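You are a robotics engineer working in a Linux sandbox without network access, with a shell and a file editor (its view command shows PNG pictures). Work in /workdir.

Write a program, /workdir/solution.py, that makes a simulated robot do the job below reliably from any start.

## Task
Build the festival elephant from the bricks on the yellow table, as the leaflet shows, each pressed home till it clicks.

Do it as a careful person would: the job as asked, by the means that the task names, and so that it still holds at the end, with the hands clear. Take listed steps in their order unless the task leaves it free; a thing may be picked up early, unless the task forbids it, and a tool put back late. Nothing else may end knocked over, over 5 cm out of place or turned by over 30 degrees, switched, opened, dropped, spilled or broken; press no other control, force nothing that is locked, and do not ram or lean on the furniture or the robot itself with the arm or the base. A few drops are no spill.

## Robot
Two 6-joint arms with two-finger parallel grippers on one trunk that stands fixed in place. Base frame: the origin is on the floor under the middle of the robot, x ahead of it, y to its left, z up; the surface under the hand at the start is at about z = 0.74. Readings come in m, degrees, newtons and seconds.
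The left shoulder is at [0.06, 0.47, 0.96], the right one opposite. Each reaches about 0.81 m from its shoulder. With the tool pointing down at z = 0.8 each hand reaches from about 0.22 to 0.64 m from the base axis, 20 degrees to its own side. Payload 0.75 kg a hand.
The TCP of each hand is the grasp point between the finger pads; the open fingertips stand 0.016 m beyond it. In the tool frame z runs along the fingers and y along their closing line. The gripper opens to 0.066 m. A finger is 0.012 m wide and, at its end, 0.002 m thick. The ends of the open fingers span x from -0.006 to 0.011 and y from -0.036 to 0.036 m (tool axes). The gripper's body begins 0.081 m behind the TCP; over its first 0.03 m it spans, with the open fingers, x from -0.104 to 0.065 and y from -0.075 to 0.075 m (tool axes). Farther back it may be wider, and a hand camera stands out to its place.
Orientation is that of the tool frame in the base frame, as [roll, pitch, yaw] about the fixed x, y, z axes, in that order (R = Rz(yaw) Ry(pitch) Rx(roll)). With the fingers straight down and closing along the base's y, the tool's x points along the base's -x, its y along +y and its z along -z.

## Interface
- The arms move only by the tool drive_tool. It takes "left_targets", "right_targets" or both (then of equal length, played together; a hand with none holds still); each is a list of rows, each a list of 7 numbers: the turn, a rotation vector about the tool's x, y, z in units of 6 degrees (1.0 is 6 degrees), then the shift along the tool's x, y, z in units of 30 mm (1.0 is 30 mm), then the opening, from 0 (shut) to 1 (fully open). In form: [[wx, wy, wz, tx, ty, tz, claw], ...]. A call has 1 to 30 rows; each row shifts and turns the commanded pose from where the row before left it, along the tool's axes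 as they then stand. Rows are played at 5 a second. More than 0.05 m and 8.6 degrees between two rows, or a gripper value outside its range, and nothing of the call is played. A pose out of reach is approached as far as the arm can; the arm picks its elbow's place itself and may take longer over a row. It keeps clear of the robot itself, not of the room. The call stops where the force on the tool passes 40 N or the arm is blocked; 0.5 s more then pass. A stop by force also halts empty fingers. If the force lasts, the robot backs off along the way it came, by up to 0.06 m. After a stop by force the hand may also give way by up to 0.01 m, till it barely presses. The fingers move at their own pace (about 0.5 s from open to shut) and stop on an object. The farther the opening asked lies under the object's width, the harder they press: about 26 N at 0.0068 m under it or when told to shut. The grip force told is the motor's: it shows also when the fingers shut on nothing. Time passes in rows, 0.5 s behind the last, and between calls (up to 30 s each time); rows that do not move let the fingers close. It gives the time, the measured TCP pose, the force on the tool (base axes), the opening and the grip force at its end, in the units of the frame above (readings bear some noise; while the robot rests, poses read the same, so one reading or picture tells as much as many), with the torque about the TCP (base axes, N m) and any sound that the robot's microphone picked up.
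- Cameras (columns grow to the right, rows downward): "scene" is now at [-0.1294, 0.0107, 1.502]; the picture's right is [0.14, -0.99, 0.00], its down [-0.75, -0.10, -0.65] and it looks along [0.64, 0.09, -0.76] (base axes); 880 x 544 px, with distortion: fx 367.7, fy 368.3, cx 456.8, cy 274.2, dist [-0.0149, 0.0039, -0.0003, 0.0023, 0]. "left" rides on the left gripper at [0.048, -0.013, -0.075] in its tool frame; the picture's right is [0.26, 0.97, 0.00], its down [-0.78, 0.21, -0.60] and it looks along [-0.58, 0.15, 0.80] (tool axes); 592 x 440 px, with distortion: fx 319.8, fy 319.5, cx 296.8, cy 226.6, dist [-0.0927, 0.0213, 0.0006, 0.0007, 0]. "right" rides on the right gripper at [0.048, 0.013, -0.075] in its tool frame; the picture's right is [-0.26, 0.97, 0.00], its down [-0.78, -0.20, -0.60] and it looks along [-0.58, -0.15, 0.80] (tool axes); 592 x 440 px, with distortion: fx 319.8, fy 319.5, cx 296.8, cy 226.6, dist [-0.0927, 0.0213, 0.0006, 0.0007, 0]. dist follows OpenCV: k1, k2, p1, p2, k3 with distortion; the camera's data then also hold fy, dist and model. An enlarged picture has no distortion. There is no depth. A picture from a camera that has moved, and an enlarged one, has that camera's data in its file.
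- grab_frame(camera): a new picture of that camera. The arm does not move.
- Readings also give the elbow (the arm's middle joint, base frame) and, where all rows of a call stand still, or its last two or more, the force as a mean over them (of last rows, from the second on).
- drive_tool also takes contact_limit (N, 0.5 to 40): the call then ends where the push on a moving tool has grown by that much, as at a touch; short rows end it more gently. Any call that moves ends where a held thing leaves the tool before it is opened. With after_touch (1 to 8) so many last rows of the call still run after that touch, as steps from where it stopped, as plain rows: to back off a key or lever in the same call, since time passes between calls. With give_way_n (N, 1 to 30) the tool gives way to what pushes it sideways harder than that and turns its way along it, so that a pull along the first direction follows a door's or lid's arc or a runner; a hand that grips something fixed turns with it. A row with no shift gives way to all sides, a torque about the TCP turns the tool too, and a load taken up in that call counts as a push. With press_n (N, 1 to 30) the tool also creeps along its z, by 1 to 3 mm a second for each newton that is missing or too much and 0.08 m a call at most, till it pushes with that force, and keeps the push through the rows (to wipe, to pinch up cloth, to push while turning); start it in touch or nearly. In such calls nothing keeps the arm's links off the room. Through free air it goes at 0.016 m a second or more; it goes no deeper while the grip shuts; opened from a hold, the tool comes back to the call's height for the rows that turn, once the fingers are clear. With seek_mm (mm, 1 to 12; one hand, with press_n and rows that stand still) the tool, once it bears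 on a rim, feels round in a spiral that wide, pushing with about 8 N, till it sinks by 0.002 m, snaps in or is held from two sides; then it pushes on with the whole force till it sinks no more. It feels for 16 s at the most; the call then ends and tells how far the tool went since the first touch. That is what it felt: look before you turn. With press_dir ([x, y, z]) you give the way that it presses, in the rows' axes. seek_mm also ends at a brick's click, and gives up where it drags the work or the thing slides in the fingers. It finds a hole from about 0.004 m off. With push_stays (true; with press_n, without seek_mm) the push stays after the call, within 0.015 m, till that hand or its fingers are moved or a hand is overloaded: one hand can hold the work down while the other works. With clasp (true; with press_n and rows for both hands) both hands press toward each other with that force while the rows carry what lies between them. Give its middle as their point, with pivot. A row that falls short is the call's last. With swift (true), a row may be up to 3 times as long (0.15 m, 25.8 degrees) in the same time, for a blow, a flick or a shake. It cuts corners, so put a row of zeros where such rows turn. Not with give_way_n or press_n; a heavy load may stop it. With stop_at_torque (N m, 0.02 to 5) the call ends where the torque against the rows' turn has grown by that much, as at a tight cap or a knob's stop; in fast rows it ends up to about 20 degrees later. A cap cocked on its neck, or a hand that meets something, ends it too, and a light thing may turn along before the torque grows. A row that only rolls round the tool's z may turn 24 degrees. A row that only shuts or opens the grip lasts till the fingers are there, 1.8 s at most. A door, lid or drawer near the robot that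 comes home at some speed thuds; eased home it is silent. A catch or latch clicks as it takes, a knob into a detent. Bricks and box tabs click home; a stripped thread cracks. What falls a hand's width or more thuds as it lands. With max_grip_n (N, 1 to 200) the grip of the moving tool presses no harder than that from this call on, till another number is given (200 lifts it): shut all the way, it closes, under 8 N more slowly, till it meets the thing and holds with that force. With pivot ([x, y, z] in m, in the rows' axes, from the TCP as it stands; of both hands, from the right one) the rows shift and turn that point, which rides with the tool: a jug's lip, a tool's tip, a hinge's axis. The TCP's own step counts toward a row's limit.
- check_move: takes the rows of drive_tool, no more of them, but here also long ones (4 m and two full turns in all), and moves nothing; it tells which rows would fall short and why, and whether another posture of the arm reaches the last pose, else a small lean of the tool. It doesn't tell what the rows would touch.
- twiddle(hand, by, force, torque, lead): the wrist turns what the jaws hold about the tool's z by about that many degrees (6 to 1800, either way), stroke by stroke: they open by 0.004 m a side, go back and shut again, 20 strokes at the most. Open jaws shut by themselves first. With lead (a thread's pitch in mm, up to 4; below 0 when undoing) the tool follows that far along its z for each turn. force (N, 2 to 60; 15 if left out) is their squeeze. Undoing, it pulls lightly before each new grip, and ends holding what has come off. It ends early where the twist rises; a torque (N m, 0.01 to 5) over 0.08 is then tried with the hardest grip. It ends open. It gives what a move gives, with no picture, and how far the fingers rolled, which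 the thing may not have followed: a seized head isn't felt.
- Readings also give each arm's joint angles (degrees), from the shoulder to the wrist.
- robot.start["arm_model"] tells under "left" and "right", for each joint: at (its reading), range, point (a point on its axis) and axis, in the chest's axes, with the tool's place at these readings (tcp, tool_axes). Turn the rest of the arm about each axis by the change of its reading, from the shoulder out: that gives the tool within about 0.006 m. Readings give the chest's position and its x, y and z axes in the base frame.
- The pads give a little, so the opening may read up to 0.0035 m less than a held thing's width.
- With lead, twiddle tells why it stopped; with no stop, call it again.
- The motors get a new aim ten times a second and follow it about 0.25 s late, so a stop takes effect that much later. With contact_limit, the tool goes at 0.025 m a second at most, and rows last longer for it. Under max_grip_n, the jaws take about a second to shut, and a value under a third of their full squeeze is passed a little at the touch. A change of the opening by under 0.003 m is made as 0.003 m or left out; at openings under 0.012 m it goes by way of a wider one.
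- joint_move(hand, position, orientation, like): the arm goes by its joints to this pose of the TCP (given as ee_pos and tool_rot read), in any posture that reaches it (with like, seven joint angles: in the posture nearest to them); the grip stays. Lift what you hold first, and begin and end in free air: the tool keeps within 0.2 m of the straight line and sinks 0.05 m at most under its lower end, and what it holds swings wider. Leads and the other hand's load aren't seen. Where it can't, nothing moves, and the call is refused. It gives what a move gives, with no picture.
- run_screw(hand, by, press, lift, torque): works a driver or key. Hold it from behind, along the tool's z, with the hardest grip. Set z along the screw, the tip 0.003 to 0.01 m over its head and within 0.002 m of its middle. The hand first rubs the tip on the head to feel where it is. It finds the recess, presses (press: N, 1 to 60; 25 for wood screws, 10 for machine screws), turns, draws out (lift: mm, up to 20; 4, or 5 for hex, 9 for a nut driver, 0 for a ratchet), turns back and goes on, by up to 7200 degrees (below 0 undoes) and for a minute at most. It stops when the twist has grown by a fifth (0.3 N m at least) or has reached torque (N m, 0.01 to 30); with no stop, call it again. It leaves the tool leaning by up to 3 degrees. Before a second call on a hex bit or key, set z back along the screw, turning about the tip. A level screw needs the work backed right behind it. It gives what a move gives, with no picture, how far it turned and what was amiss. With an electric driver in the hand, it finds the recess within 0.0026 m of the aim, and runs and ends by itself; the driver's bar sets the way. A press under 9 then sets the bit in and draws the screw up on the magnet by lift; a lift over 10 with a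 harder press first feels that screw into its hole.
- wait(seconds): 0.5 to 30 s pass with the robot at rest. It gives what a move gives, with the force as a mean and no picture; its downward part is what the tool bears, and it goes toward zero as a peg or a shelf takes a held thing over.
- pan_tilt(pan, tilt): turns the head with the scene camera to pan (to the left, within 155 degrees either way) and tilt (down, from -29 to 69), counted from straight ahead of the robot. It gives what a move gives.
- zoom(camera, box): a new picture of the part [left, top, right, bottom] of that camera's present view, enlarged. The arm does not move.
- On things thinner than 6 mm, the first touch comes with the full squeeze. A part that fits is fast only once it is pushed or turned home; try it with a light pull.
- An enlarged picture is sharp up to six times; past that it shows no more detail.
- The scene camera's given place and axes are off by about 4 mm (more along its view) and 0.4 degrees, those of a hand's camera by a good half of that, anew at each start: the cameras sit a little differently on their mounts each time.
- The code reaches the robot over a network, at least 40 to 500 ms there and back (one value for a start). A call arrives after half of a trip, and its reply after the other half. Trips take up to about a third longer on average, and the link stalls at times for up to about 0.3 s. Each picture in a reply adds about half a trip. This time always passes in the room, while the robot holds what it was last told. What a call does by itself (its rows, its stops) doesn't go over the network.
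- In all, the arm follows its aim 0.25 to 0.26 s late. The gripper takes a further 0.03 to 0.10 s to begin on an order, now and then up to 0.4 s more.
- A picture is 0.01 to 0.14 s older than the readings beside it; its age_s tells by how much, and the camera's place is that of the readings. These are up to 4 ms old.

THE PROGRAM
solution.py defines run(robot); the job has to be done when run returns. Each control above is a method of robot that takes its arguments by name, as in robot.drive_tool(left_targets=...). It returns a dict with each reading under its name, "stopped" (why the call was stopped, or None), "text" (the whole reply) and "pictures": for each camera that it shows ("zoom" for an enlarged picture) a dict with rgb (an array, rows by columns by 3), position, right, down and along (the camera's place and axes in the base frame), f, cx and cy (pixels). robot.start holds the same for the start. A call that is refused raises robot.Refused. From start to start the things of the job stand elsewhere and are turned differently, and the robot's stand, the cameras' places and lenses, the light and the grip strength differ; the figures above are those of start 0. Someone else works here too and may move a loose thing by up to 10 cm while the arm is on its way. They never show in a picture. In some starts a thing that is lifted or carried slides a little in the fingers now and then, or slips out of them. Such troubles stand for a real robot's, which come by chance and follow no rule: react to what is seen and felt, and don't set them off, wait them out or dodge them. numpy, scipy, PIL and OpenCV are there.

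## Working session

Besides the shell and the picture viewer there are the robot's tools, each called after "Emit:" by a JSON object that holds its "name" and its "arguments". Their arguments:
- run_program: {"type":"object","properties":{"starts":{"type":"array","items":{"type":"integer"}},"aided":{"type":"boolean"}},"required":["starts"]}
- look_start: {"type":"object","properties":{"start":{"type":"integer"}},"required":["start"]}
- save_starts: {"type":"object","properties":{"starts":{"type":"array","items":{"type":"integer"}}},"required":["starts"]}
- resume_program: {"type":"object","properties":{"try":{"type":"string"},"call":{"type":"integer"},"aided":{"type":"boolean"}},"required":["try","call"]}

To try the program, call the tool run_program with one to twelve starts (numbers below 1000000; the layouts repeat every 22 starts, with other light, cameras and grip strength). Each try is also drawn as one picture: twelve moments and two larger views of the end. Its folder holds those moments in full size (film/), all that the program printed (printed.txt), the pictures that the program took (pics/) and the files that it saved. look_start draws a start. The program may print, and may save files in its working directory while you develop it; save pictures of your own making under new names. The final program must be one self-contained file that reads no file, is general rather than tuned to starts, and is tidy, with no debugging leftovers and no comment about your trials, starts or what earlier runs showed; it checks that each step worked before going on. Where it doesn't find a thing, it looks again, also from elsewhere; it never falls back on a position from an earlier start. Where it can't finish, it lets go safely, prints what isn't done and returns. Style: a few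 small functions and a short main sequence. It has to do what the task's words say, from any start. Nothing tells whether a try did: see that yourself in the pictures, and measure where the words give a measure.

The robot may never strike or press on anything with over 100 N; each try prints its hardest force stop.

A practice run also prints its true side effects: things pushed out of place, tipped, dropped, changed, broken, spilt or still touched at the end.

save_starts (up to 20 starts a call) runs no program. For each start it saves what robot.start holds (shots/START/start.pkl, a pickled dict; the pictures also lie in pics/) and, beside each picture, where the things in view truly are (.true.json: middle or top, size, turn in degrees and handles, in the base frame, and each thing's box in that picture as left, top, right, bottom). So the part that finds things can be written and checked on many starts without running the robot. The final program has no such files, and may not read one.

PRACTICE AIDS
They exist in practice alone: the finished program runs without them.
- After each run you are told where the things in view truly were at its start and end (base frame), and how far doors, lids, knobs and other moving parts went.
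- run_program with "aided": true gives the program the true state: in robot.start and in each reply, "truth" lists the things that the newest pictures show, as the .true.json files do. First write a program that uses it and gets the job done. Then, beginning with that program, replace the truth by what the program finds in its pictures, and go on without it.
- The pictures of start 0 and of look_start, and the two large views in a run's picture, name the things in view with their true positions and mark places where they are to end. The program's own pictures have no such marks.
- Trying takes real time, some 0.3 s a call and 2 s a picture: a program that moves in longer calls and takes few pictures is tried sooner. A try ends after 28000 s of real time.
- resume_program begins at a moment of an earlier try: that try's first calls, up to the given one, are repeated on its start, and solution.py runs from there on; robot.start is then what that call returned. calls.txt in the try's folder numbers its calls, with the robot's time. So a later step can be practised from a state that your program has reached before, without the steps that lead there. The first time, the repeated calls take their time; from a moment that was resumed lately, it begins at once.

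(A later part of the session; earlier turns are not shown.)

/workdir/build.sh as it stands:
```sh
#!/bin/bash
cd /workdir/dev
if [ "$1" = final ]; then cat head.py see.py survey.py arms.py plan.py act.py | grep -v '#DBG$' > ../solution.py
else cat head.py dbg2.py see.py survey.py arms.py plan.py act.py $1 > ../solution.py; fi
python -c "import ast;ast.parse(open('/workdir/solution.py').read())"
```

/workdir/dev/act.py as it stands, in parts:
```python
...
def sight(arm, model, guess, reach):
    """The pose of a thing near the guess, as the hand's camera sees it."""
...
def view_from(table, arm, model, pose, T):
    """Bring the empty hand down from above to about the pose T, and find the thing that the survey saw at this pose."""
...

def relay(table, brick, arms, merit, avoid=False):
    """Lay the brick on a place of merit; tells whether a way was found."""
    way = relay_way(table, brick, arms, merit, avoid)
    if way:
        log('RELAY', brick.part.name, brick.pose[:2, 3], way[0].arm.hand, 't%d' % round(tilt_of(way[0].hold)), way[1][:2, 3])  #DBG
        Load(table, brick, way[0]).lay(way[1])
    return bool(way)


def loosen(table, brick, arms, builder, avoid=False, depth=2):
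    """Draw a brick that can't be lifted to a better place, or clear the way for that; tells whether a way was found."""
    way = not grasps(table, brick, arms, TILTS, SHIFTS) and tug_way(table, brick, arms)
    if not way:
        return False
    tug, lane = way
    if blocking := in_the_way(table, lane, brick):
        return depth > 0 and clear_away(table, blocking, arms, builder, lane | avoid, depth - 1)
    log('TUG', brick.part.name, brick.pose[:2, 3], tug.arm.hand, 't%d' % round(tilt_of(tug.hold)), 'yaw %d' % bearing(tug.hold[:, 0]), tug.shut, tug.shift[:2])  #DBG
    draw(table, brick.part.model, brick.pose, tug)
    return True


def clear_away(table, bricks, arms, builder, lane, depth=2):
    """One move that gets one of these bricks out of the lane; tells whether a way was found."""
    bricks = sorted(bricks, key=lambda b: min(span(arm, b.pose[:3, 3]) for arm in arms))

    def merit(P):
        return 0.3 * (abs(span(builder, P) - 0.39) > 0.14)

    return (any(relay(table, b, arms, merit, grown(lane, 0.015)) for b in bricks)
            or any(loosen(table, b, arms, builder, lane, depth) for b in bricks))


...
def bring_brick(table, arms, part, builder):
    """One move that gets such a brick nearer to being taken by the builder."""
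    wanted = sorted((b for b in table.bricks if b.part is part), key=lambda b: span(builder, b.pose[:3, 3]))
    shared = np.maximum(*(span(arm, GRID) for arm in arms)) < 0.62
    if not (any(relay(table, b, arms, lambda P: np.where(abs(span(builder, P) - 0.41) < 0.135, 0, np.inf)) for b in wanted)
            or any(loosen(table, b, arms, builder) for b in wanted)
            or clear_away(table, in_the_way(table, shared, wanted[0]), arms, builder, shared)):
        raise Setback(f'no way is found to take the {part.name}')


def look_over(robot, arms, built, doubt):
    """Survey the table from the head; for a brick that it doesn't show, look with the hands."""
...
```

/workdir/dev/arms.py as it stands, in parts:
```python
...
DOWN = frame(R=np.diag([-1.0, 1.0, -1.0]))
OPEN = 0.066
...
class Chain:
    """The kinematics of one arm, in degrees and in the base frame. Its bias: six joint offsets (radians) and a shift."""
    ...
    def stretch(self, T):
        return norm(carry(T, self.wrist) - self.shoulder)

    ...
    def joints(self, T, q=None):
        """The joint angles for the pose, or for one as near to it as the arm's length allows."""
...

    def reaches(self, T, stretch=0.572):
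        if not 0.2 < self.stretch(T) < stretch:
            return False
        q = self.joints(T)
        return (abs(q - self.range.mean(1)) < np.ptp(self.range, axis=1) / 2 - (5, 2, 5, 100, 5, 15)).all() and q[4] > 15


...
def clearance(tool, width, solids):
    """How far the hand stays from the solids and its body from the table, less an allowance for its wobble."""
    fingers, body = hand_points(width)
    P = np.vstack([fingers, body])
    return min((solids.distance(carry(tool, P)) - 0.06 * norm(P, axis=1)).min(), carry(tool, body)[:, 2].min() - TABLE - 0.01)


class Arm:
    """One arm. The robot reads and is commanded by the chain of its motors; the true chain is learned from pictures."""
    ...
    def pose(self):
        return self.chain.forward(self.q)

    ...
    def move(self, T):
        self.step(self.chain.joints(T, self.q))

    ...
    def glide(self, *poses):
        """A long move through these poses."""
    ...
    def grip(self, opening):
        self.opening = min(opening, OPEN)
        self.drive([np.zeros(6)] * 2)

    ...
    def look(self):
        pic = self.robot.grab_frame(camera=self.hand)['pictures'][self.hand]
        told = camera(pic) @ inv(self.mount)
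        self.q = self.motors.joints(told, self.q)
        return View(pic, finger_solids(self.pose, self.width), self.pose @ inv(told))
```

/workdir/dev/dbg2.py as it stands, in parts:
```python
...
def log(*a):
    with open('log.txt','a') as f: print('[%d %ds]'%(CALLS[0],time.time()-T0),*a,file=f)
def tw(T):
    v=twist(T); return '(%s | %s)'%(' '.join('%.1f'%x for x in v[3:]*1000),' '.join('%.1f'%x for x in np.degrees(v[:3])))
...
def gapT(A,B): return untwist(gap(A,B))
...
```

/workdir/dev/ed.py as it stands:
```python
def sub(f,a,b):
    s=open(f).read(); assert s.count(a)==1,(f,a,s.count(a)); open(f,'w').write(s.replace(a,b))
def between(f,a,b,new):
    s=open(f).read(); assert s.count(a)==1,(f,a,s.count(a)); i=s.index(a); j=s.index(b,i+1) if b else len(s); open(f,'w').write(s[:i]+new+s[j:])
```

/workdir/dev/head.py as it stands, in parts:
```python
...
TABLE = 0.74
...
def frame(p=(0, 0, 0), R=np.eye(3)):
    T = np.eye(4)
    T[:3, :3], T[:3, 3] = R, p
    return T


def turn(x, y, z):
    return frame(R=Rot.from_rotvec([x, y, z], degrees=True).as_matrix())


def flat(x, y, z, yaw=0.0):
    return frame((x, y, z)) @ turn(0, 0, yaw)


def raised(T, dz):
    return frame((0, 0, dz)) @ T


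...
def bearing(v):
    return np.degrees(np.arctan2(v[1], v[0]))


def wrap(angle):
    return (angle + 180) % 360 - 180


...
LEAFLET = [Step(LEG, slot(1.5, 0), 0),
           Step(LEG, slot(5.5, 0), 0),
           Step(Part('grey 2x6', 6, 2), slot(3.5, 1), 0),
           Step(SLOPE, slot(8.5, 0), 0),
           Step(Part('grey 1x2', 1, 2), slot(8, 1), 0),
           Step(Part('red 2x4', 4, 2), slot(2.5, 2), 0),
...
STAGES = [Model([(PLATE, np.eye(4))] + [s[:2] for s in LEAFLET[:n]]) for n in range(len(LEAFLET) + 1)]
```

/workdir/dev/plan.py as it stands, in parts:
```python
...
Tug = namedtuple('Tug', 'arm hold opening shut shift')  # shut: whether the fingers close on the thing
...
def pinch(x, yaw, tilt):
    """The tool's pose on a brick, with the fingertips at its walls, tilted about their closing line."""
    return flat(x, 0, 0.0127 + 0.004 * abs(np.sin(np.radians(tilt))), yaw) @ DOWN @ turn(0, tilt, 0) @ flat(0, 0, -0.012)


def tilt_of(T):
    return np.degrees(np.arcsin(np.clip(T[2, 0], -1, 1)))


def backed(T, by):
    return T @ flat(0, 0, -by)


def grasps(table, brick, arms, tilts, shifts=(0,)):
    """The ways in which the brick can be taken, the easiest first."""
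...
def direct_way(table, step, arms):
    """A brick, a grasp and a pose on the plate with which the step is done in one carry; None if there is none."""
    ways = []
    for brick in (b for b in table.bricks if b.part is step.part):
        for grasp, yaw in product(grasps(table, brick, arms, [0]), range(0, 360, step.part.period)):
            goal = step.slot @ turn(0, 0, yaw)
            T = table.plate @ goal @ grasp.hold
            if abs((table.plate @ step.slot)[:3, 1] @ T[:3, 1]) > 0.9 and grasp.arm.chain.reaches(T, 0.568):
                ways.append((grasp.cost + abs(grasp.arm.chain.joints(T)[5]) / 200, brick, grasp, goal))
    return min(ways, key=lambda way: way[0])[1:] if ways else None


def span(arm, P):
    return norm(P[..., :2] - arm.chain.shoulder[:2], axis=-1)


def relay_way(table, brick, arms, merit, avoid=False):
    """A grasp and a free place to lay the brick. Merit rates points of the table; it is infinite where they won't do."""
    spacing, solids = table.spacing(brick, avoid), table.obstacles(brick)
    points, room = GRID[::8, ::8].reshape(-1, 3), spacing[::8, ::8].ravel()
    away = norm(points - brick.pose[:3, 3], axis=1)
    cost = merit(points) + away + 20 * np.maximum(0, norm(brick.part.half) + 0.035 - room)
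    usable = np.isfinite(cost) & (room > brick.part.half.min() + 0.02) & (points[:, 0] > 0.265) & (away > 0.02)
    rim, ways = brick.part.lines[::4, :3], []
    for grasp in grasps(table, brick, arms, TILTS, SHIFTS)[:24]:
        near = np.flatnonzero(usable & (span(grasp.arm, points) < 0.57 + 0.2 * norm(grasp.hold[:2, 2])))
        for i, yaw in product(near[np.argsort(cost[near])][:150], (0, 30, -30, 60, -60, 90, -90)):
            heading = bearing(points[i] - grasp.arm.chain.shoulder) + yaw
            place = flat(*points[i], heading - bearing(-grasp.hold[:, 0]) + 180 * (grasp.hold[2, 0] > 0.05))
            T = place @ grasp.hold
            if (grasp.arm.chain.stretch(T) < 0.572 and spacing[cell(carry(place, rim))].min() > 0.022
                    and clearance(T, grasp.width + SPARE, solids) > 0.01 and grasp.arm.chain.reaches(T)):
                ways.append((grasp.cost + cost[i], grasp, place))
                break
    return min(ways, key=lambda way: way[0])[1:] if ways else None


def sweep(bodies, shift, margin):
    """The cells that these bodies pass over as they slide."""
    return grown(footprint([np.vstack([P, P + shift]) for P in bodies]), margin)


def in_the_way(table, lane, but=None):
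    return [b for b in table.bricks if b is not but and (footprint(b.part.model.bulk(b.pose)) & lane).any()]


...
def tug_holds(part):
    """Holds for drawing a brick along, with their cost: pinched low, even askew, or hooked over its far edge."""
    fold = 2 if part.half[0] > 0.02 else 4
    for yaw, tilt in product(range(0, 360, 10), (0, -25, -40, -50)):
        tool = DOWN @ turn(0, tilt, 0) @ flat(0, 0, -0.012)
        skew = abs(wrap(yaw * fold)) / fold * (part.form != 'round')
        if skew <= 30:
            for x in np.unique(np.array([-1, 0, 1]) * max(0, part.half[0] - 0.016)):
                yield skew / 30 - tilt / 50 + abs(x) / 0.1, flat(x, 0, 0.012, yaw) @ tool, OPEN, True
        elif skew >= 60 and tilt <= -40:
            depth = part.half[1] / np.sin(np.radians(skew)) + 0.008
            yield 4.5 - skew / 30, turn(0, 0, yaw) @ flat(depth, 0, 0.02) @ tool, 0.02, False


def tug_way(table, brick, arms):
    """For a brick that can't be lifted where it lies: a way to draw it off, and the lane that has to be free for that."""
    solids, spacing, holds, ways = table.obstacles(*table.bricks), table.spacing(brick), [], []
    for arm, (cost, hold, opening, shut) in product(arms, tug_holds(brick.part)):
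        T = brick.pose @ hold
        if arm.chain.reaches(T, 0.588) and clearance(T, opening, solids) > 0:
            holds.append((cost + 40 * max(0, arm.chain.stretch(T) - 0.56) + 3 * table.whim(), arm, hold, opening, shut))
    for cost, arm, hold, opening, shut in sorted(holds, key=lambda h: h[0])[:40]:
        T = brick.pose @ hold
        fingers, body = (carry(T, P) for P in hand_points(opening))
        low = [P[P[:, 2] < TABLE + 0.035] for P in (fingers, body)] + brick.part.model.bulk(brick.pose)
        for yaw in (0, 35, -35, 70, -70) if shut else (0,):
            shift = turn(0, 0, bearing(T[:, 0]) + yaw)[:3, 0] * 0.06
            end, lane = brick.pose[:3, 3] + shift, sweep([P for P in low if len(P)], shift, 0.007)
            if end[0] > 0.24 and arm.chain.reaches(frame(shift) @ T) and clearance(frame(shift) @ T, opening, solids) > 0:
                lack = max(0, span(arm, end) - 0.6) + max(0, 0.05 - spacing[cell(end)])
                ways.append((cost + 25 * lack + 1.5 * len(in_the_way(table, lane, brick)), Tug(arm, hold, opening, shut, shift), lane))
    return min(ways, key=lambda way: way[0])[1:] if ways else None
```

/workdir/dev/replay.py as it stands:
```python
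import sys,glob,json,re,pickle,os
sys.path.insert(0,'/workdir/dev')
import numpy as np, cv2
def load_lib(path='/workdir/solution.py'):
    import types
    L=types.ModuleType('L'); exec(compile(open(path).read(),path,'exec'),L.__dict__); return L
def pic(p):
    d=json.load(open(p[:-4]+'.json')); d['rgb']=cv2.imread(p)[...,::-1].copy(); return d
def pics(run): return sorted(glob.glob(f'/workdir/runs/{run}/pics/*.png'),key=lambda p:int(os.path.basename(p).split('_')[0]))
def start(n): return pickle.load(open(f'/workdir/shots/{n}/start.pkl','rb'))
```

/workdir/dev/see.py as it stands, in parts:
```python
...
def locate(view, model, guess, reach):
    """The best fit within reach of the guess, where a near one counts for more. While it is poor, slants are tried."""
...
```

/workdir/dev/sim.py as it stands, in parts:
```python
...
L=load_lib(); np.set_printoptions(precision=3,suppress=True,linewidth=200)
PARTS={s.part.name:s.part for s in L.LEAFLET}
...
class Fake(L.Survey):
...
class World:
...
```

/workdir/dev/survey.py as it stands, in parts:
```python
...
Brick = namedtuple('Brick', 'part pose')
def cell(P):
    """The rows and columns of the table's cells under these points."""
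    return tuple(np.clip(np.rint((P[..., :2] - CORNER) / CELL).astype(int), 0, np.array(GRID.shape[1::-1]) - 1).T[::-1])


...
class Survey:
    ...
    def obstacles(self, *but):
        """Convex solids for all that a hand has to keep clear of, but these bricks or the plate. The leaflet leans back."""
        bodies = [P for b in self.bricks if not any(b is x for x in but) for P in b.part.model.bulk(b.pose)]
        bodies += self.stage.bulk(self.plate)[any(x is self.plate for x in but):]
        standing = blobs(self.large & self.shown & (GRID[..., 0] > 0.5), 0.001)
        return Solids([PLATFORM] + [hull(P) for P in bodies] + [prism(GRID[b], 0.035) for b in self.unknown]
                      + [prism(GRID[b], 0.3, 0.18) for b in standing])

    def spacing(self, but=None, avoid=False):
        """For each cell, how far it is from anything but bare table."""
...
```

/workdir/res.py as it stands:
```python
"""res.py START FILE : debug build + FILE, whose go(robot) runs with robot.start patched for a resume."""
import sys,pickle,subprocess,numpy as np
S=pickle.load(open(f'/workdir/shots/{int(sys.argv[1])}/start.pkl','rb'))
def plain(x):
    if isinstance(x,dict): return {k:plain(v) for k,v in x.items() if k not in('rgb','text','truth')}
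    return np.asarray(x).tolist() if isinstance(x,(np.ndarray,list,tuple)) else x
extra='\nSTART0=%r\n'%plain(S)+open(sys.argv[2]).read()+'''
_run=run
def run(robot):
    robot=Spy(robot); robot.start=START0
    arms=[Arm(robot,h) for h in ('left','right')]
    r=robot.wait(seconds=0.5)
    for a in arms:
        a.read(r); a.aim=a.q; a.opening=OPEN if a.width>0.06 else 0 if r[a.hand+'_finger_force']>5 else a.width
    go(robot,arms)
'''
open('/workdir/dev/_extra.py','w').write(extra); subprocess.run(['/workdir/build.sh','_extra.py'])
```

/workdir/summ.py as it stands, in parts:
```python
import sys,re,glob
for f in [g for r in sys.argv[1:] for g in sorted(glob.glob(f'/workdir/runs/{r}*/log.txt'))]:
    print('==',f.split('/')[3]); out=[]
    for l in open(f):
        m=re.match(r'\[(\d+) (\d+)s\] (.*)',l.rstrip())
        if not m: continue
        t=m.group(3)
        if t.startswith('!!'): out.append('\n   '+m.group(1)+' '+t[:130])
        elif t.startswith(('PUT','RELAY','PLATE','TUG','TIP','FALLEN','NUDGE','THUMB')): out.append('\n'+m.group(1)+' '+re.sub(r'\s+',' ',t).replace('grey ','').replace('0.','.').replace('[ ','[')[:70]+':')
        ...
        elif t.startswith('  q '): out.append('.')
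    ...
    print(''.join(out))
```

```bash
cd /workdir; cat runs/024_start18/log.txt runs/024_start3/log.txt | grep -v -E "SURVEY|off |far " | cut -c1-150
```

```text
[12 17s] RELAY grey 2x2 [0.607 0.089] left t-37 [0.378 0.132]
[15 22s] sight grey 2x2 0.74 (4.2 -7.0 0.8 | -4.2 0.6 3.3)
[15 22s]   bias [ 0.5 -0.1  0.1 -3.9  1.7 -1.4] [ 0.7 -5.5  4.8]
[17 24s] sight grey 2x2 0.8 (-0.6 -2.3 3.7 | 0.4 0.2 -0.7)
[19 27s] sight grey 2x2 0.72 (-0.4 0.4 0.8 | -0.3 0.6 -0.3)
[21 29s] sight grey 2x2 0.74 (0.4 -0.1 -0.3 | 0.1 -0.2 0.3)
[22 31s] gripped 0.031 (-0.0 -0.1 2.1 | 0.1 0.4 -0.1)
[27 43s] laid (-3.8 -3.1 -2.3 | 0.4 -0.5 0.5) [-3.4  3.4 11.9]
[41 62s] TUG grey 2x2 [0.611 0.003] left t-50 yaw 120 True [0.033 0.05 ]
[44 67s] sight grey 2x2 0.71 (3.4 -1.1 -2.0 | -0.3 0.1 0.0)
[47 70s] set (0.5 -0.9 3.7 | -0.1 -0.4 -0.4) [-6.6  5.2  7.8]
[49 73s] shut 0.0401
[51 75s] slid (-3.1 -8.0 3.2 | -0.4 -0.5 -1.1) [-4.2  0.9  3.5]
[66 94s] TUG grey 2x2 [0.64  0.045] left t-50 yaw 120 True [0.031 0.051]
[69 99s] sight grey 2x2 0.7 (3.0 -0.6 -1.2 | -0.5 -0.4 -0.1)
[72 102s] set (1.1 -0.1 4.3 | -0.1 -0.3 -0.4) [-6.1  3.2  6.8]
[74 104s] shut 0.0398
[76 106s] slid (-4.4 -9.9 3.7 | -0.2 -0.4 -0.7) [-3.8 -0.1  3.9]
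[91 125s] TUG grey 2x2 [0.666 0.088] left t-50 yaw 120 True [0.028 0.053]
[94 130s] sight grey 2x2 0.71 (1.4 0.5 -0.4 | -0.1 -0.2 -0.4)
[97 133s] set (1.4 0.3 3.3 | 0.1 -0.2 -0.1) [-4.7  3.2  5.8]
[99 135s] shut 0.0403
[101 137s] slid (-1.1 -6.5 3.1 | -0.0 -0.3 -0.7) [-4.1  1.1  4.2]
[116 154s] TUG grey 2x2 [0.692 0.134] left t-50 yaw 149 True [-0.056 -0.02 ]
[119 159s] sight grey 2x2 0.73 (3.8 3.4 0.4 | -0.1 0.0 -0.2)
[122 162s] set (1.0 -0.5 3.7 | -0.1 -0.0 0.3) [-4.3  2.2  4.4]
[124 164s] shut 0.0406
[126 167s] slid (6.5 6.6 3.6 | -0.2 -0.5 0.5) [ 3.8 -0.9  1.2]
[12 17s] TUG grey 2x6 [0.579 0.103] left t-40 yaw 99 False [-0.056  0.02 ]
[14 22s] sight grey 2x6 0.8 (-1.3 -5.2 -1.6 | -3.3 1.4 0.8)
[14 22s]   bias [ 0.1  0.1  0.  -3.5  0.8  0.1] [-4.  -8.9  2.3]
[17 24s] set (3.3 -1.7 7.7 | -0.3 -1.0 -0.2) [-2.2  2.8  6.7]
[19 27s] slid (4.8 -0.2 8.6 | -0.5 -0.8 0.0) [ 2.4 -2.3  3. ]
[34 46s] TUG grey slope [0.654 0.105] left t-50 yaw -80 True [0.007 0.06 ]
[37 52s] sight grey slope 0.73 (3.2 -2.5 -0.3 | -1.2 0.3 -1.2)
[40 55s] set (0.5 1.1 1.2 | 0.1 -0.2 0.0) [-6.1  4.2  5.6]
[42 57s] shut 0.0311
[44 60s] slid (-2.6 -8.0 0.7 | -0.1 -0.3 -0.9) [ 3.5 -2.5  0.4]
[59 78s] TUG grey slope [0.66  0.156] left t-40 yaw -70 True [0.027 0.054]
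[61 83s] sight grey slope 0.78 (-0.1 0.6 -0.0 | -0.8 0.3 -0.4)
[64 85s] set (-0.7 0.1 0.3 | -0.2 0.3 -0.2) [-4.8  2.7  4.3]
[66 88s] shut 0.0311
[68 91s] slid (-0.7 -0.3 -0.8 | 0.1 0.1 -0.3) [-4.2  1.6  2.7]
[83 108s] TUG grey slope [0.693 0.203] left t-40 yaw -90 True [-0.054 -0.026]
[85 113s] sight grey slope 0.7 (-0.3 1.2 -0.9 | 0.3 -0.7 0.3)
[88 115s] set (0.1 0.7 0.1 | -0.1 0.4 0.5) [-6.2  3.3  4.2]
[90 117s] shut 0.0307
[92 121s] slid (2.2 2.0 0.8 | -0.3 -0.1 0.4) [ 3.9 -1.2  0. ]
[107 138s] TUG grey slope [0.64  0.179] left t-25 yaw -90 True [-0.043  0.042]
[109 142s] sight grey slope 0.74 (-0.2 1.1 0.5 | -0.4 0.5 -0.2)
[112 144s] set (-0.1 1.0 -1.6 | 0.1 0.3 0.2) [-5.   3.   2.5]
[114 146s] shut 0.0307
[116 149s] slid (-0.3 -0.8 -0.9 | 0.2 0.3 -0.1) [ 3.9 -0.8 -0.8]
```

```bash
cd /workdir/dev; python - <<'E'
from ed import *
between('plan.py','        for yaw in (0, 35, -35, 70, -70) if shut','    return min(ways','''        for yaw, length in product((0, 35, -35, 70, -70) if shut else (0,), (0.06, 0.13)):
            shift = turn(0, 0, bearing(T[:, 0]) + yaw)[:3, 0] * length
            end, lane = brick.pose[:3, 3] + shift, sweep([P for P in low if len(P)], shift, 0.007)
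            if (end[0] > 0.24 and all(clearance(frame(shift * t) @ T, opening, solids) > 0 for t in (0.5, 1))
                    and arm.chain.reaches(frame(shift) @ T)):
                lack = max(0, span(arm, end) - 0.56) + max(0, 0.05 - spacing[cell(end)]) / 2
                work = 50 * lack + 8 * length + 2.5 * len(in_the_way(table, lane, brick))
                ways.append((cost + work, Tug(arm, hold, opening, shut, shift), lane))
''')
sub('plan.py','key=lambda h: h[0])[:40]','key=lambda h: h[0])[:24]')
E
cd ..; ./build.sh; cd dev; (python sim.py 3 4 6 7 8 10 11 > /tmp/a.txt 2>&1 & python sim.py 12 13 14 15 16 18 19 > /tmp/b.txt 2>&1; wait); cat /tmp/a.txt /tmp/b.txt;  (python sim.py $(for i in 0 1 2 3 4 5 6 7 8 9; do echo $i:1 $i:2; done) > /tmp/a.txt 2>&1 & python sim.py $(for i in 0 1 2 3 4 5 6 7 8 9; do echo 1$i:1 1$i:2; done) > /tmp/b.txt 2>&1; wait); cat /tmp/a.txt /tmp/b.txt | grep -v -E "OK (1.|2[0-5]) " | cut -c1-260
```

```text
3 OK 23 5s PLATE22 HOOK-40 TUG-25 TUG-40
4 OK 17 2s TUG-40
6 OK 22 4s PLATE15 TUG-40
7 OK 22 5s PLATE22 TUG-40 TUG-25 TUG-25
8 OK 20 4s PLATE17 TUG-40
10 OK 25 5s PLATE13 TUG-40 TUG-40 TUG-40
11 OK 21 5s PLATE15 HOOK-40
12 OK 17 3s PLATE9 TUG-50 TUG-40
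13 OK 22 4s PLATE12 TUG-40
14 OK 22 5s PLATE8 TUG-40 TUG-40 TUG-25
15 OK 20 3s PLATE9 TUG-40
16 OK 23 4s PLATE14 TUG-40
18 OK 23 4s PLATE17 TUG-50 TUG-40 TUG-40
19 OK 23 7s PLATE20 TUG0 TUG-40
5:1 FAIL 60 10s rr0 rr0 PLATE20 P0 rl0 P1 P2 rr20 rr0 rr0 rr0 rr0 rr0 rr0 rr0 rr0 rr0 rr0 rr0 rr0 rr0 rr0 rr0 rr0 rr0 rr0 rr0 rr0 rr0 rr0 rr0 rr0 rr0 rr0 rr0 rr0 rr0 rr0 rr0 rr0 rr0 rr0 rr0 rr0 rr0 rr0 rr0 rr0 rr0 rr0 rr0 rr0 rr0 rr0 rr0 rr0 rr0 rr0 rr0 rr0
     loop plate [ 0.386 -0.176] [(array([0.577, 0.246]), 143, np.float64(0.563)), (array([ 0.407, -0.428]), 7, np.float64(0.35))] leaf x 0.7490000000000006
16:2 FAIL 14 2s PLATE14 rl0 P0 rl30 P1 rl0 P2 rl0 P3 rl10 P4 ! ! !
     no way is found to take the red 2x4 plate [ 0.38  -0.186] [(array([0.683, 0.157]), -138, np.float64(0.697))] leaf x 0.783
18:2 FAIL 15 3s rl0 rl0 PLATE24 P0 P1 TUG-25 P2 P3 P4 P5 P6 rl0 ! ! !
     no way is found to take the pink 2x4 plate [0.472 0.27 ] [(array([0.609, 0.02 ]), -114, np.float64(0.71))] leaf x 0.845
19:1 FAIL 8 5s rr0 PLATE20 rl30 P0 rr20 ! ! !
     no way is found to take the grey 2x2 plate [ 0.425 -0.181] [(array([ 0.672, -0.13 ]), -59, np.float64(0.7))] leaf x 0.764
```

```bash
cd /workdir/dev; cat > t30.py <<'E'
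from sim import *
c=L.Chain(start(4),'left')
for z,tilt in ((0.012,-40),(0.012,-50),(0.02,-50),(0.02,-56)):
    print(z,tilt,[max(s for s in np.arange(0.6,0.8,0.002) if c.stretch(T:=L.flat(0.06+s,0.47,0.74+z)@L.DOWN@L.turn(0,tilt,0)@L.flat(0,0,-0.012))<0.592 and c.joints(T)[1]<lim).round(3) for lim in (68,69.5)])
for spec in sys.argv[1:]:
    W=World(spec); W.plate,b,W.built=pickle.load(open(f'/tmp/fail_{spec}.pkl','rb')); W.bricks=[L.Brick(PARTS[n],T) for n,T in b]
    R=type('R',(),{'start':start(W.n)})(); arms=[L.Arm(R,h) for h in ('left','right')]; t=Fake(W)
    for b in t.bricks:
        if b.part is L.LEAFLET[W.built].part:
            sol=t.obstacles(*t.bricks)
            ok=[(a.hand,round(L.tilt_of(h)),round(L.clearance(b.pose@h,o,sol),3),s) for a in arms for c_,h,o,s in L.tug_holds(b.part) if a.chain.reaches(b.pose@h,0.588)]
            w=L.tug_way(t,b,arms)
            print(spec,b.part.name,len(L.grasps(t,b,arms,L.TILTS,L.SHIFTS)),ok[:8],w and (w[0].shift,[(x.part.name,x.pose[:2,3]) for x in L.in_the_way(t,w[1],b)]))
E
python t30.py 16:2 18:2 19:1
```

```text
0.012 -40 [np.float64(0.718), np.float64(0.722)]
0.012 -50 [np.float64(0.732), np.float64(0.738)]
0.02 -50 [np.float64(0.736), np.float64(0.74)]
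0.02 -56 [np.float64(0.74), np.float64(0.746)]
16:2 red 2x4 0 [('left', -50, np.float64(0.012), False), ('left', -50, np.float64(0.012), False), ('left', -50, np.float64(0.012), False)] None
18:2 pink 2x4 0 [('left', -50, np.float64(0.012), False), ('left', -50, np.float64(0.012), False)] None
19:1 grey 2x2 0 [('right', -50, np.float64(0.004), True), ('right', -40, np.float64(0.021), True), ('right', -50, np.float64(0.004), True), ('right', -40, np.float64(0.021), True), ('right', -40, np.float64(0.021), True), ('right', -40, np.float64(0.021), True), ('right', -40, np.float64(0.021), True), ('right', -50, np.float64(0.004), True)] (array([-0.128, -0.024, -0.   ]), [('orange round', array([ 0.649, -0.083]))])
```

```bash
cd /workdir/dev; python - <<'E'
from ed import *
sub('arms.py','def reaches(self, T, stretch=0.572):\n','def reaches(self, T, stretch=0.572, bend=15):\n        """Whether the pose is reached with at most this stretch of the arm and at least this bend of the wrist."""\n')
sub('arms.py','(5, 2, 5, 100, 5, 15)).all() and q[4] > 15','(5, 1.5, 5, 100, 5, 15)).all() and q[4] > bend')
sub('plan.py','(0.06, 0.13)):','(0.035, 0.07, 0.13)):')
sub('plan.py','arm.chain.reaches(frame(shift) @ T)):','arm.chain.reaches(frame(shift) @ T, bend=7)):')
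sub('plan.py','''            for x in np.unique(np.array([-1, 0, 1]) * max(0, part.half[0] - 0.016)):
                yield skew / 30 - tilt / 50 + abs(x) / 0.1, flat(x, 0, 0.012, yaw) @ tool, OPEN, True
''','''            for x in np.unique(np.array([-1, 0, 1]) * max(0, part.half[0] - 0.016)):
                yield skew / 30 - tilt / 50 + abs(x) / 0.1, flat(x, 0, 0.012, yaw) @ tool, 0.048 + 0.0006 * skew, True
''')
sub('plan.py','P[P[:, 2] < TABLE + 0.035]','P[P[:, 2] < TABLE + 0.03]')
sub('plan.py','shift, 0.007)','shift, 0.005)')
sub('act.py','''    if blocking := in_the_way(table, lane, brick):
        return depth > 0 and clear_away(table, blocking, arms, builder, lane | avoid, depth - 1)
''','''    if blocking := in_the_way(table, lane, brick):
        if depth and clear_away(table, blocking, arms, builder, lane | avoid, depth - 1):
            return True
        if not table.doubt:  # else the neighbours are nudged aside
            return False
''')
sub('plan.py','def relay_way(table, brick, arms, merit, avoid=False):','def relay_way(table, brick, arms, builder, merit, avoid=False):')
sub('plan.py','''            T = place @ grasp.hold
            if (grasp.arm.chain.stretch(T) < 0.572 and spacing''','''            T, radial = place @ grasp.hold, bearing(points[i] - builder.chain.shoulder)
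            either_way = brick.part.period < 360 or 28 < abs(wrap(bearing(place[:, 0]) - radial)) < 152
            if (either_way and grasp.arm.chain.stretch(T) < 0.572 and spacing''')
sub('act.py','def relay(table, brick, arms, merit, avoid=False):','def relay(table, brick, arms, builder, merit, avoid=False):')
sub('act.py','relay_way(table, brick, arms, merit, avoid)','relay_way(table, brick, arms, builder, merit, avoid)')
sub('act.py','relay(table, b, arms, merit, grown','relay(table, b, arms, builder, merit, grown')
sub('act.py','relay(table, b, arms, lambda P','relay(table, b, arms, builder, lambda P')
E
cd ..; ./build.sh; cd dev; (python sim.py $(for i in 0 1 2 3 4 5 6 7 8 9; do echo $i $i:1 $i:2 $i:3 $i:4; done) > /tmp/a.txt 2>&1 & python sim.py $(for i in 0 1 2 3 4 5 6 7 8 9; do echo 1$i 1$i:1 1$i:2 1$i:3 1$i:4; done) > /tmp/b.txt 2>&1; wait); cat /tmp/a.txt /tmp/b.txt | grep -c OK; cat /tmp/a.txt /tmp/b.txt | grep -v -E "OK (1.|2[0-7]) " | cut -c1-230
```

```text
100
```

```bash
cd /workdir; ./build.sh
```

```text
(no output)
```

Emit:
{"name": "run_program", "arguments": {"starts": [4,11,18]}}

```text
start 4: the program ran to its end; ended at 238 s after 284 calls; force stops 0; side effects: elephant is still touched; picture: runs/025_start4/film.png
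truly, at the start (base frame, m): green base plate middle [0.39, 0.274, 0.745], turned -79.0 degrees; grey two-by-two brick middle [0.592, 0.406, 0.752], turned -24.0 degrees; grey two-by-two brick middle [0.643, -0.058, 0.752], turned -68.0 degrees; grey two-by-six brick middle [0.609, 0.106, 0.752], turned 8.0 degrees; grey two-by-two sloped brick middle [0.513, 0.185, 0.752], turned 12.0 degrees; grey one-by-two brick middle [0.319, 0.417, 0.752], turned 169.0 degrees; red two-by-four brick middle [0.513, -0.08, 0.752], turned -154.0 degrees; grey two-by-four brick middle [0.427, 0.012, 0.752], turned -82.0 degrees; pink two-by-four brick middle [0.487, 0.125, 0.752], turned 9.0 degrees; grey two-by-two sloped brick middle [0.553, 0.326, 0.752], turned 110.0 degrees; blue two-by-two brick middle [0.542, 0.254, 0.752], turned -47.0 degrees; orange round brick middle [0.212, -0.001, 0.752], turned -170.0 degrees
truly, at the end (base frame, m): green base plate middle [0.315, 0.467, 1.02], turned 0.0 degrees; grey two-by-two brick middle [0.364, 0.466, 1.028], turned 0.0 degrees; grey two-by-two brick middle [0.301, 0.467, 1.035], turned 90.0 degrees; grey two-by-six brick middle [0.609, 0.106, 0.752], turned 8.0 degrees; grey two-by-two sloped brick middle [0.513, 0.185, 0.752], turned 12.0 degrees; grey one-by-two brick middle [0.319, 0.417, 0.752], turned 169.0 degrees; red two-by-four brick middle [0.513, -0.08, 0.752], turned -154.0 degrees; grey two-by-four brick middle [0.427, 0.012, 0.752], turned -82.0 degrees; pink two-by-four brick middle [0.487, 0.125, 0.752], turned 9.0 degrees; grey two-by-two sloped brick middle [0.553, 0.326, 0.752], turned 110.0 degrees; blue two-by-two brick middle [0.542, 0.254, 0.752], turned -47.0 degrees; orange round brick middle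 [0.212, -0.001, 0.752], turned -170.0 degrees
the plate is not to be seen
the plate is not to be seen
the plate is not to be seen
the plate is not to be seen
the plate is not to be seen
the plate is not to be seen
the plate is not to be seen
the plate is not to be seen
the plate is not to be seen
the plate is not to be seen
the plate is not to be seen
the plate is not to be seen
built 2

start 11: the program ran to its end; ended at 308 s after 298 calls; force stops 1, the hardest at 48 N; side effects: none; picture: runs/025_start11/film.png
truly, at the start (base frame, m): green base plate middle [0.354, 0.065, 0.745], turned -67.0 degrees; grey two-by-two brick middle [0.637, 0.125, 0.752], turned -129.0 degrees; grey two-by-two brick middle [0.568, -0.179, 0.752], turned 100.0 degrees; grey two-by-six brick middle [0.39, 0.431, 0.752], turned -27.0 degrees; grey two-by-two sloped brick middle [0.486, 0.056, 0.752], turned 98.0 degrees; grey one-by-two brick middle [0.5, 0.222, 0.752], turned -15.0 degrees; red two-by-four brick middle [0.492, -0.091, 0.752], turned 143.0 degrees; grey two-by-four brick middle [0.573, 0.009, 0.752], turned 38.0 degrees; pink two-by-four brick middle [0.219, -0.08, 0.752], turned 94.0 degrees; grey two-by-two sloped brick middle [0.418, 0.198, 0.752], turned -27.0 degrees; blue two-by-two brick middle [0.438, 0.272, 0.752], turned -1.0 degrees; orange round brick middle [0.519, 0.128, 0.752], turned 68.0 degrees
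truly, at the end (base frame, m): green base plate middle [0.37, 0.173, 0.745], turned -67.0 degrees; grey two-by-two brick middle [0.388, 0.129, 0.758], turned -157.0 degrees; grey two-by-two brick middle [0.364, 0.188, 0.758], turned 113.0 degrees; grey two-by-six brick middle [0.39, 0.431, 0.752], turned -27.0 degrees; grey two-by-two sloped brick middle [0.486, 0.056, 0.752], turned 98.0 degrees; grey one-by-two brick middle [0.5, 0.222, 0.752], turned -15.0 degrees; red two-by-four brick middle [0.492, -0.091, 0.752], turned 143.0 degrees; grey two-by-four brick middle [0.573, 0.009, 0.752], turned 38.0 degrees; pink two-by-four brick middle [0.219, -0.08, 0.752], turned 94.0 degrees; grey two-by-two sloped brick middle [0.525, 0.307, 0.752], turned 10.0 degrees; blue two-by-two brick middle [0.438, 0.272, 0.752], turned -1.0 degrees; orange round brick middle [0.519, 0.128, 0.752], turned 68.0 degrees
the left hand was stopped: stopped (left hand): the force on the tool passed its limit at 48 N (the readings are from after the stop); the commanded pose is now the measured one
no way is found to take the grey 2x2
no way is found to take the grey 2x2
no way is found to take the grey 2x2
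no way is found to take the grey 2x2
no way is found to take the grey 2x2
no way is found to take the grey 2x2
no way is found to take the grey 2x2
no way is found to take the grey 2x2
no way is found to take the grey 2x2
no way is found to take the grey 2x2
no way is found to take the grey 2x2
built 1

start 18: the program ran to its end; ended at 836 s after 802 calls; force stops 0; side effects: none; picture: runs/025_start18/film.png
truly, at the start (base frame, m): green base plate middle [0.484, 0.053, 0.745], turned -90.0 degrees; grey two-by-two brick middle [0.607, 0.091, 0.752], turned -155.0 degrees; grey two-by-two brick middle [0.612, 0.004, 0.752], turned 6.0 degrees; grey two-by-six brick middle [0.461, 0.192, 0.752], turned -40.0 degrees; grey two-by-two sloped brick middle [0.745, 0.349, 0.752], turned -5.0 degrees; grey one-by-two brick middle [0.482, 0.276, 0.752], turned 84.0 degrees; red two-by-four brick middle [0.486, -0.265, 0.752], turned -138.0 degrees; grey two-by-four brick middle [0.461, -0.145, 0.752], turned 92.0 degrees; pink two-by-four brick middle [0.691, -0.132, 0.752], turned 14.0 degrees; grey two-by-two sloped brick middle [0.381, 0.015, 0.752], turned 110.0 degrees; blue two-by-two brick middle [0.31, 0.194, 0.752], turned -82.0 degrees; orange round brick middle [0.3, 0.052, 0.752], turned 134.0 degrees
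truly, at the end (base frame, m): green base plate middle [0.446, 0.199, 0.745], turned -91.0 degrees; grey two-by-two brick middle [0.446, 0.151, 0.758], turned 179.0 degrees; grey two-by-two brick middle [0.446, 0.215, 0.758], turned -1.0 degrees; grey two-by-six brick middle [0.446, 0.183, 0.777], turned -91.0 degrees; grey two-by-two sloped brick middle [0.447, 0.247, 0.816], turned 89.0 degrees; grey one-by-two brick middle [0.447, 0.255, 0.777], turned -1.0 degrees; red two-by-four brick middle [0.446, 0.167, 0.797], turned -91.0 degrees; grey two-by-four brick middle [0.447, 0.231, 0.797], turned 89.0 degrees; pink two-by-four brick middle [0.446, 0.215, 0.816], turned 179.0 degrees; grey two-by-two sloped brick middle [0.447, 0.263, 0.758], turned 89.0 degrees; blue two-by-two brick middle [0.446, 0.167, 0.816], turned -91.0 degrees; orange round brick middle [0.446, 0.167, 0.835], turned 89.0 degrees
built 11
```

```bash
cd /workdir; python summ.py 025 | grep -v "not to be seen\|no way is" | cut -c1-150; grep -h first runs/025*/log.txt | cut -d' ' -f4- | tr '\n' ' '; echo; grep -B26 -m1 "not to be seen" runs/025_start4/log.txt | cut -c1-170
```

```text
== 025_start11

12 RELAY slope [.414 .199] left t0 [.522 .308]: s76 s73 s76 G
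37 PLATE left [.349 .066] t0 [.001 .154]: s89
57 RELAY 2x2 [.634 .127] left t-37 [.586 .388]: s77 s82 s77 G
83 PUT 0 2x2 left [.588 .387] cost .07: s83 s79 s8 s78 G.....Lp.*p
124 RELAY 2x2 [.566 -.179] right t-10 [.346 .02 ]: s81 s8 s8 G
149 PUT 1 2x2 left [.348 .024] cost .06: s82 s8 s78 s79 G....Lp.p.p.p.p.ppppppp
   194 !! the left hand was stopped: stopped (left hand): the force on the tool passed its limit at 48 N (the readings are from after the
== 025_start18

12 RELAY 1x2 [.482 .275] left t0 [.554 .34 ]: s74 s76 s77 G
37 RELAY 2x6 [.462 .192] left t0 [.458 .42 ]: s83 s85 s84 G
62 PLATE left [.484 .053] t-12 [-.054 .167]: s86
82 RELAY 2x2 [.606 .089] left t-37 [.554 .244]: s74 s78 s75 G
108 PUT 0 2x2 left [.556 .241] cost .08: s83 s79 s77 s77 s79 G....Lp..Lp....Lp.*p
168 TUG 2x2 [.611 .003] right t-50 yaw 110 True [-.069 .011]: s8
190 RELAY 2x2 [.546 .015] left t-30 [.554 .244]: s74 s76 s73 s75 G
218 PUT 1 2x2 left [.553 .24 ] cost .08: s82 s81 s8 s79 G...Lp.*pJAM
256 PUT 2 2x6 left [.464 .421] cost .00: s8 s83 s84 s82 G....Lp.p.*p
296 PUT 3 slope left [.381 .014] cost .04: s75 s75 s74 s76 s74 s78 G...Lp.....Lp.p.*p
354 PUT 4 1x2 left [.554 .34 ] cost .00: s73 s77 s78 s75 s72 s73 s77 G....L*p
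397 RELAY red 2x4 [.486 -.266] right t0 [.282 -.028]: s89 s88 s86 G
423 PUT 5 red 2x4 left [.287 -.025] cost .05: s69 s83 s83 s82 s82 s83 s82 G...Lp.p.*p
467 RELAY 2x4 [.46 -.146] right t0 [.282 -.028]: s82 s8 s8 G
493 PUT 6 2x4 left [.286 -.024] cost .05: s7 s77 s77 s8 G...Lp.p.*p
531 TUG pink 2x4 [.69 -.133] right t-40 yaw 180 True [-.126 -.032]: s78
553 RELAY pink 2x4 [.565 -.164] right t-20 [.41 .052]: s86 s83 s81 G
579 PUT 7 pink 2x4 left [.413 .054] cost .18: s71 s83 s81 s81 G....Lp.*p
618 RELAY slope [.743 .347] left t-37 [.602 .404]: s73 s75 s68 s72 G
646 PUT 8 slope left [.603 .401] cost .37: s69 s67 s72 s74 G......Lp.....Lp....Lp.*p
720 PUT 9 blue 2x2 left [.31 .193] cost .08: s66 s83 s8 s83 G...Lp.p.*p
758 PUT 10 orange round left [.3 .051] cost .04: s66 s79 s78 s8 G...Lp.p.p.p.p.ppp*p
== 025_start4

12 PUT 0 2x2 left [.596 .407] cost .04: s89 s82 s82 s8 G....Lp.*pJAM
53 TUG 2x2 [.648 -.058] right t-40 yaw -170 True [-.028 -.064]: s77
75 RELAY 2x2 [.619 -.119] right t-30 [.346 .004]: s84 s83 s82 s84 s83 s82 G
108 PUT 1 2x2 left [.349 .006] cost .08: s88 s82 s79 s78 s8 s8 s8 G.....Lp.p....Lp...Lp.p.*pJAM
(1.0 1.0 -0.1 | 0.4 0.5 0.1) (0.9 0.7 0.2 | 0.1 0.2 0.1) (-3.4 -0.6 0.6 | 0.7 0.4 0.1) (-4.3 -0.1 1.0 | 0.4 0.5 -0.0) (-3.1 -0.4 0.6 | 0.6 0.1 0.2) (-3.4 0.3 0.3 | 0.3 0.3 0.0) (-3.1 0.2 0.6 | 0.5 0.4 0.1) (-2.0 0.3 0.8 | 0.1 -0.2 0.2) (-2.4 0.3 1.1 | 0.3 0.2 0.2) (3.1 1.3 0.3 | -0.1 0.0 0.2) (-2.7 0.1 0.1 | 0.3 -0.1 0.2) (-1.7 -0.1 0.7 | 0.2 -0.2 0.3) (-1.3 -0.2 0.6 | 0.1 -0.2 0.3) (1.3 0.7 0.5 | 0.2 0.2 0.1) (0.4 0.5 0.3 | -0.2 0.1 -0.1) 
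[127 154s]   q 0.81 0.88 (0.3 -0.0 17.7 | 0.0 -0.1 0.2) H (-2.5 -0.0 3.7 | -0.0 -0.1 0.2) F [-0.1 -0.6  0.9]
[130 157s]   q 0.79 0.87 (-0.8 0.3 6.8 | -0.0 0.1 0.2) H (-2.5 -0.0 3.7 | -0.0 -0.1 0.2) F [ 0.  -1.3  1.1]
[133 159s]   q 0.80 0.87 (-0.3 0.7 6.4 | -0.1 -0.1 0.1) H (-2.5 -0.0 3.7 | -0.0 -0.1 0.2) F [-0.2 -0.8  0.1]
[136 163s]   q 0.80 0.86 (0.1 0.6 6.0 | 0.2 -0.3 0.2) H (-2.5 -0.0 3.7 | -0.0 -0.1 0.2) F [ 1.2 -0.8  1.8]
[137 164s] lowered
[138 165s] press 7 [-1.7  0.5 16.1]
[139 166s]   q 0.80 0.87 (0.2 0.7 4.0 | 0.1 -0.1 0.4) H (-2.5 -0.0 3.7 | -0.0 -0.1 0.2) F [-1.7  0.5 16.1]
[140 167s] press 13 [-2.1  1.6 18.4]
[141 168s]   q 0.80 0.87 (0.2 0.7 4.0 | -0.0 -0.2 0.2) H (-2.5 -0.0 3.7 | -0.0 -0.1 0.2) F [-2.1  1.6 18.4]
[145 172s]   q 0.79 0.87 (-1.0 -0.4 6.6 | 0.2 0.1 0.1) H (-2.5 -0.0 3.7 | -0.0 -0.1 0.2) F [ 0.4 -1.   0.3]
[148 174s]   q 0.80 0.86 (-0.5 0.7 6.8 | -0.2 -0.1 0.2) H (-2.5 -0.0 3.7 | -0.0 -0.1 0.2) F [ 0.7 -0.9  0.7]
[151 177s]   q 0.80 0.87 (0.1 0.5 6.2 | 0.0 0.1 -0.1) H (-2.5 -0.0 3.7 | -0.0 -0.1 0.2) F [0.1 0.  0.2]
[152 178s] lowered
[153 179s] press 7 [-3.   1.9 18. ]
[154 180s]   q 0.80 0.87 (0.6 1.1 4.0 | -0.0 0.1 0.3) H (-2.5 -0.0 3.7 | -0.0 -0.1 0.2) F [-3.   1.9 18. ]
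[158 184s]   q 0.80 0.87 (-0.3 -0.1 6.2 | -0.0 0.0 -0.1) H (-2.5 -0.0 3.7 | -0.0 -0.1 0.2) F [ 0.3 -0.5  0.9]
[161 187s]   q 0.80 0.87 (0.0 -0.2 6.3 | -0.0 -0.1 0.4) H (-2.5 -0.0 3.7 | -0.0 -0.1 0.2) F [-0.2 -0.6  1.4]
[162 188s] lowered
[163 189s] press 7 [ 0.3  1.2 11.2]
[164 189s]   q 0.80 0.87 (-0.2 -0.0 2.6 | -0.1 0.0 0.2) H (-2.5 -0.0 3.7 | -0.0 -0.1 0.2) F [ 0.3  1.2 11.2]
[165 191s] press 13 [ 3.1 -0.2 10.5]
[166 192s]   q 0.80 0.87 (-0.1 0.0 0.8 | -0.0 -0.1 0.2) H (-2.5 -0.0 3.7 | -0.0 -0.1 0.2) F [ 3.1 -0.2 10.5]
[167 193s] HEARD click
[167 193s] press 19 [ 3.7 -1.6 19.5]
[169 201s] JAM 0.0345
[185 232s] SURVEY 2 plate q 0.45 None 8 unknown []
[185 232s] !! the plate is not to be seen
```

```bash
cd /workdir; grep -B22 -A2 -m1 "was stopped" runs/025_start11/log.txt | cut -c1-170
```

```text
[160 204s]   q 0.75 0.86 (0.2 0.6 51.0 | 0.3 -0.4 0.2) H (-0.8 -0.1 2.9 | -0.3 -0.1 0.2) F [ 1.7 -1.9 -1.3]
[162 206s]   q 0.74 0.84 (0.0 -0.2 16.9 | -0.1 0.2 0.1) H (-0.8 -0.1 2.9 | -0.3 -0.1 0.2) F [-0.1 -0.9  1.8]
[165 209s]   q 0.72 0.84 (0.6 0.2 6.3 | -0.1 0.1 -0.2) H (-0.8 -0.1 2.9 | -0.3 -0.1 0.2) F [ 0.7 -0.3  0.7]
[168 212s]   q 0.72 0.85 (-0.3 -0.3 6.6 | 0.2 0.0 -0.0) H (-0.8 -0.1 2.9 | -0.3 -0.1 0.2) F [0.1 0.1 0.5]
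[169 213s] lowered
[170 214s] press 7 [ 1.2 -2.5  8.4]
[171 215s]   q 0.74 0.85 (-0.2 0.1 3.6 | -0.7 0.2 -0.1) H (-1.0 -0.1 3.3 | -1.1 0.1 -0.2) F [ 1.2 -2.5  8.4]
[172 217s] press 13 [ 3.1 -3.  10.3]
[173 218s]   q 0.73 0.84 (-0.2 0.1 0.9 | -0.7 0.2 -0.1) H (-1.0 -0.2 3.3 | -1.3 0.1 -0.2) F [ 3.1 -3.  10.3]
[174 219s] press 19 [ 3.2 -2.3 17.2]
[175 220s]   q 0.74 0.85 (-0.2 0.1 0.6 | -0.8 0.3 -0.1) H (-1.0 -0.2 3.2 | -1.3 0.1 -0.1) F [ 3.2 -2.3 17.2]
[176 221s] press 25 [ 4.2 -2.3 21. ]
[177 222s]   q 0.74 0.85 (-0.2 0.1 0.6 | -0.8 0.2 -0.1) H (-1.0 -0.2 3.2 | -1.3 0.1 -0.1) F [ 4.2 -2.3 21. ]
[178 224s] press 31 [ 4.8 -3.8 26.3]
[179 224s]   q 0.74 0.85 (-0.2 0.0 0.6 | -0.8 0.3 -0.1) H (-1.0 -0.2 3.2 | -1.3 0.1 -0.1) F [ 4.8 -3.8 26.3]
[180 226s] press 37 [ 5.  -2.9 35.6]
[188 232s] press 7 [ 1.  -0.1  7.2]
[189 232s] press 13 [-0.3 -1.5 17.1]
[190 233s] press 19 [ 1.   0.4 19.5]
[191 234s] press 25 [ 2.  -0.7 27.2]
[192 235s] press 31 [ 2.5 -0.8 28.6]
[193 236s] press 37 [ 2.8 -0.6 32.8]
[194 237s] !! the left hand was stopped: stopped (left hand): the force on the tool passed its limit at 48 N (the readings are from after the stop); the commanded pose is
[208 253s] SURVEY 1 plate q 0.87 [0.364 0.174] 9 unknown []
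[208 253s] !! no way is found to take the grey 2x2
```

```bash
cd /workdir; python - <<'E'
import re,glob
for f in sorted(glob.glob('runs/025*/log.txt'))+['runs/021_start2/printed.txt']:
    off=None;out=[];new=False
    for l in open(f):
        if '] off' in l: off=l.split('(')[1].split()[2]
        if '] PUT' in l: new=True; k=l.split('PUT')[1].split()[0]
        if ' H (' in l and new: new=False; out.append('%s:%s/%s'%(k,off,l.split('H (')[1].split()[2]))
    print(f,' '.join(out))
E
sed -n '168,196p' runs/025_start11/calls.txt | tr '\n' ';' | cut -c1-900; ls runs/025_start11/pics | grep png | tr '\n' ' ' | grep -o "1[89][0-9]_[a-z]*\|2[01][0-9]_[a-z]*" | tr '\n' ' '
```

```text
runs/025_start11/log.txt 0:1.3/1.6 1:1.9/2.9
runs/025_start18/log.txt 0:-0.8/-1.0 1:1.2/2.6 2:0.5/0.9 3:1.4/2.3 4:2.1/-2.2 5:2.3/2.9 6:1.2/1.8 7:1.1/-0.1 8:1.1/1.6 9:0.8/1.9 10:1.4/2.2
runs/025_start4/log.txt 0:1.7/2.2 1:3.2/3.7
runs/021_start2/printed.txt 0:1.5/1.9 1:0.7/1.0 2:1.7/4.2 3:1.1/1.6 4:1.5/1.6 5:1.7/2.4 6:1.1/-0.5 7:1.3/2.3 8:1.7/1.5 9:2.6/0.1 10:1.9/1.5
168 196.0 s grab_frame;169 197.2 s joint_move;170 198.2 s joint_move;171 198.6 s grab_frame;172 199.8 s joint_move;173 200.1 s grab_frame;174 201.3 s joint_move;175 201.6 s grab_frame;176 202.9 s joint_move;177 203.2 s grab_frame;178 204.4 s joint_move;179 204.7 s grab_frame;180 206.0 s joint_move;181 207.0 s joint_move;182 208.4 s drive_tool;183 209.7 s drive_tool;184 211.0 s drive_tool;185 212.6 s drive_tool;186 213.6 s joint_move;187 214.5 s joint_move;188 215.5 s joint_move;189 216.6 s joint_move;190 217.5 s joint_move;191 218.5 s joint_move;192 219.6 s joint_move;193 220.6 s joint_move;194 221.7 s joint_move;195 223.5 s drive_tool;196 224.9 s drive_tool;
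180_left 183_left 186_left 189_left 192_left 195_left 197_left 200_left 202_left 204_left 
```

```bash
cd /workdir; cat > dev/r4.py <<'E'
def go(robot,arms):
    arm=arms[0]
    table=look_over(robot,arms,2,0)
    step=LEAFLET[1]
    B=table.plate@step.slot
    hold=min((pinch(0,y,0) for y in (0,180)),key=lambda h:abs(arm.chain.joints(B@h)[5]))
    arm.surprised=True
    P=view_from(table,arm,table.stage,table.plate,backed(B@hold,0.07)); B=P@step.slot
    arm.opening=0.048
    arm.glide(backed(B@hold,0.03)); P=sight(arm,table.stage,P,0.02); B=P@step.slot
    robot.zoom(camera='left',box=[150,50,450,275])
    arm.move(backed(B@hold,0.003)); P=sight(arm,table.stage,P,0.02)
    robot.zoom(camera='left',box=[150,50,450,275])
    arm.grip(0); log('w',arm.width)
    arm.move(raised(arm.pose,0.012))
    v=arm.look(); f=locate(v,STAGES[1],P,0.02); log('plate after lift',f.quality,tw(gapT(P,f.pose)))
    robot.zoom(camera='left',box=[150,50,450,275])
    arm.move(raised(arm.pose,-0.012)); arm.grip(0.0336); log('w',arm.width); arm.move(raised(arm.pose,0.012)); arm.grip(OPEN); log('w',arm.width)
E
python res.py 11 dev/r4.py
```

```text
(no output)
```

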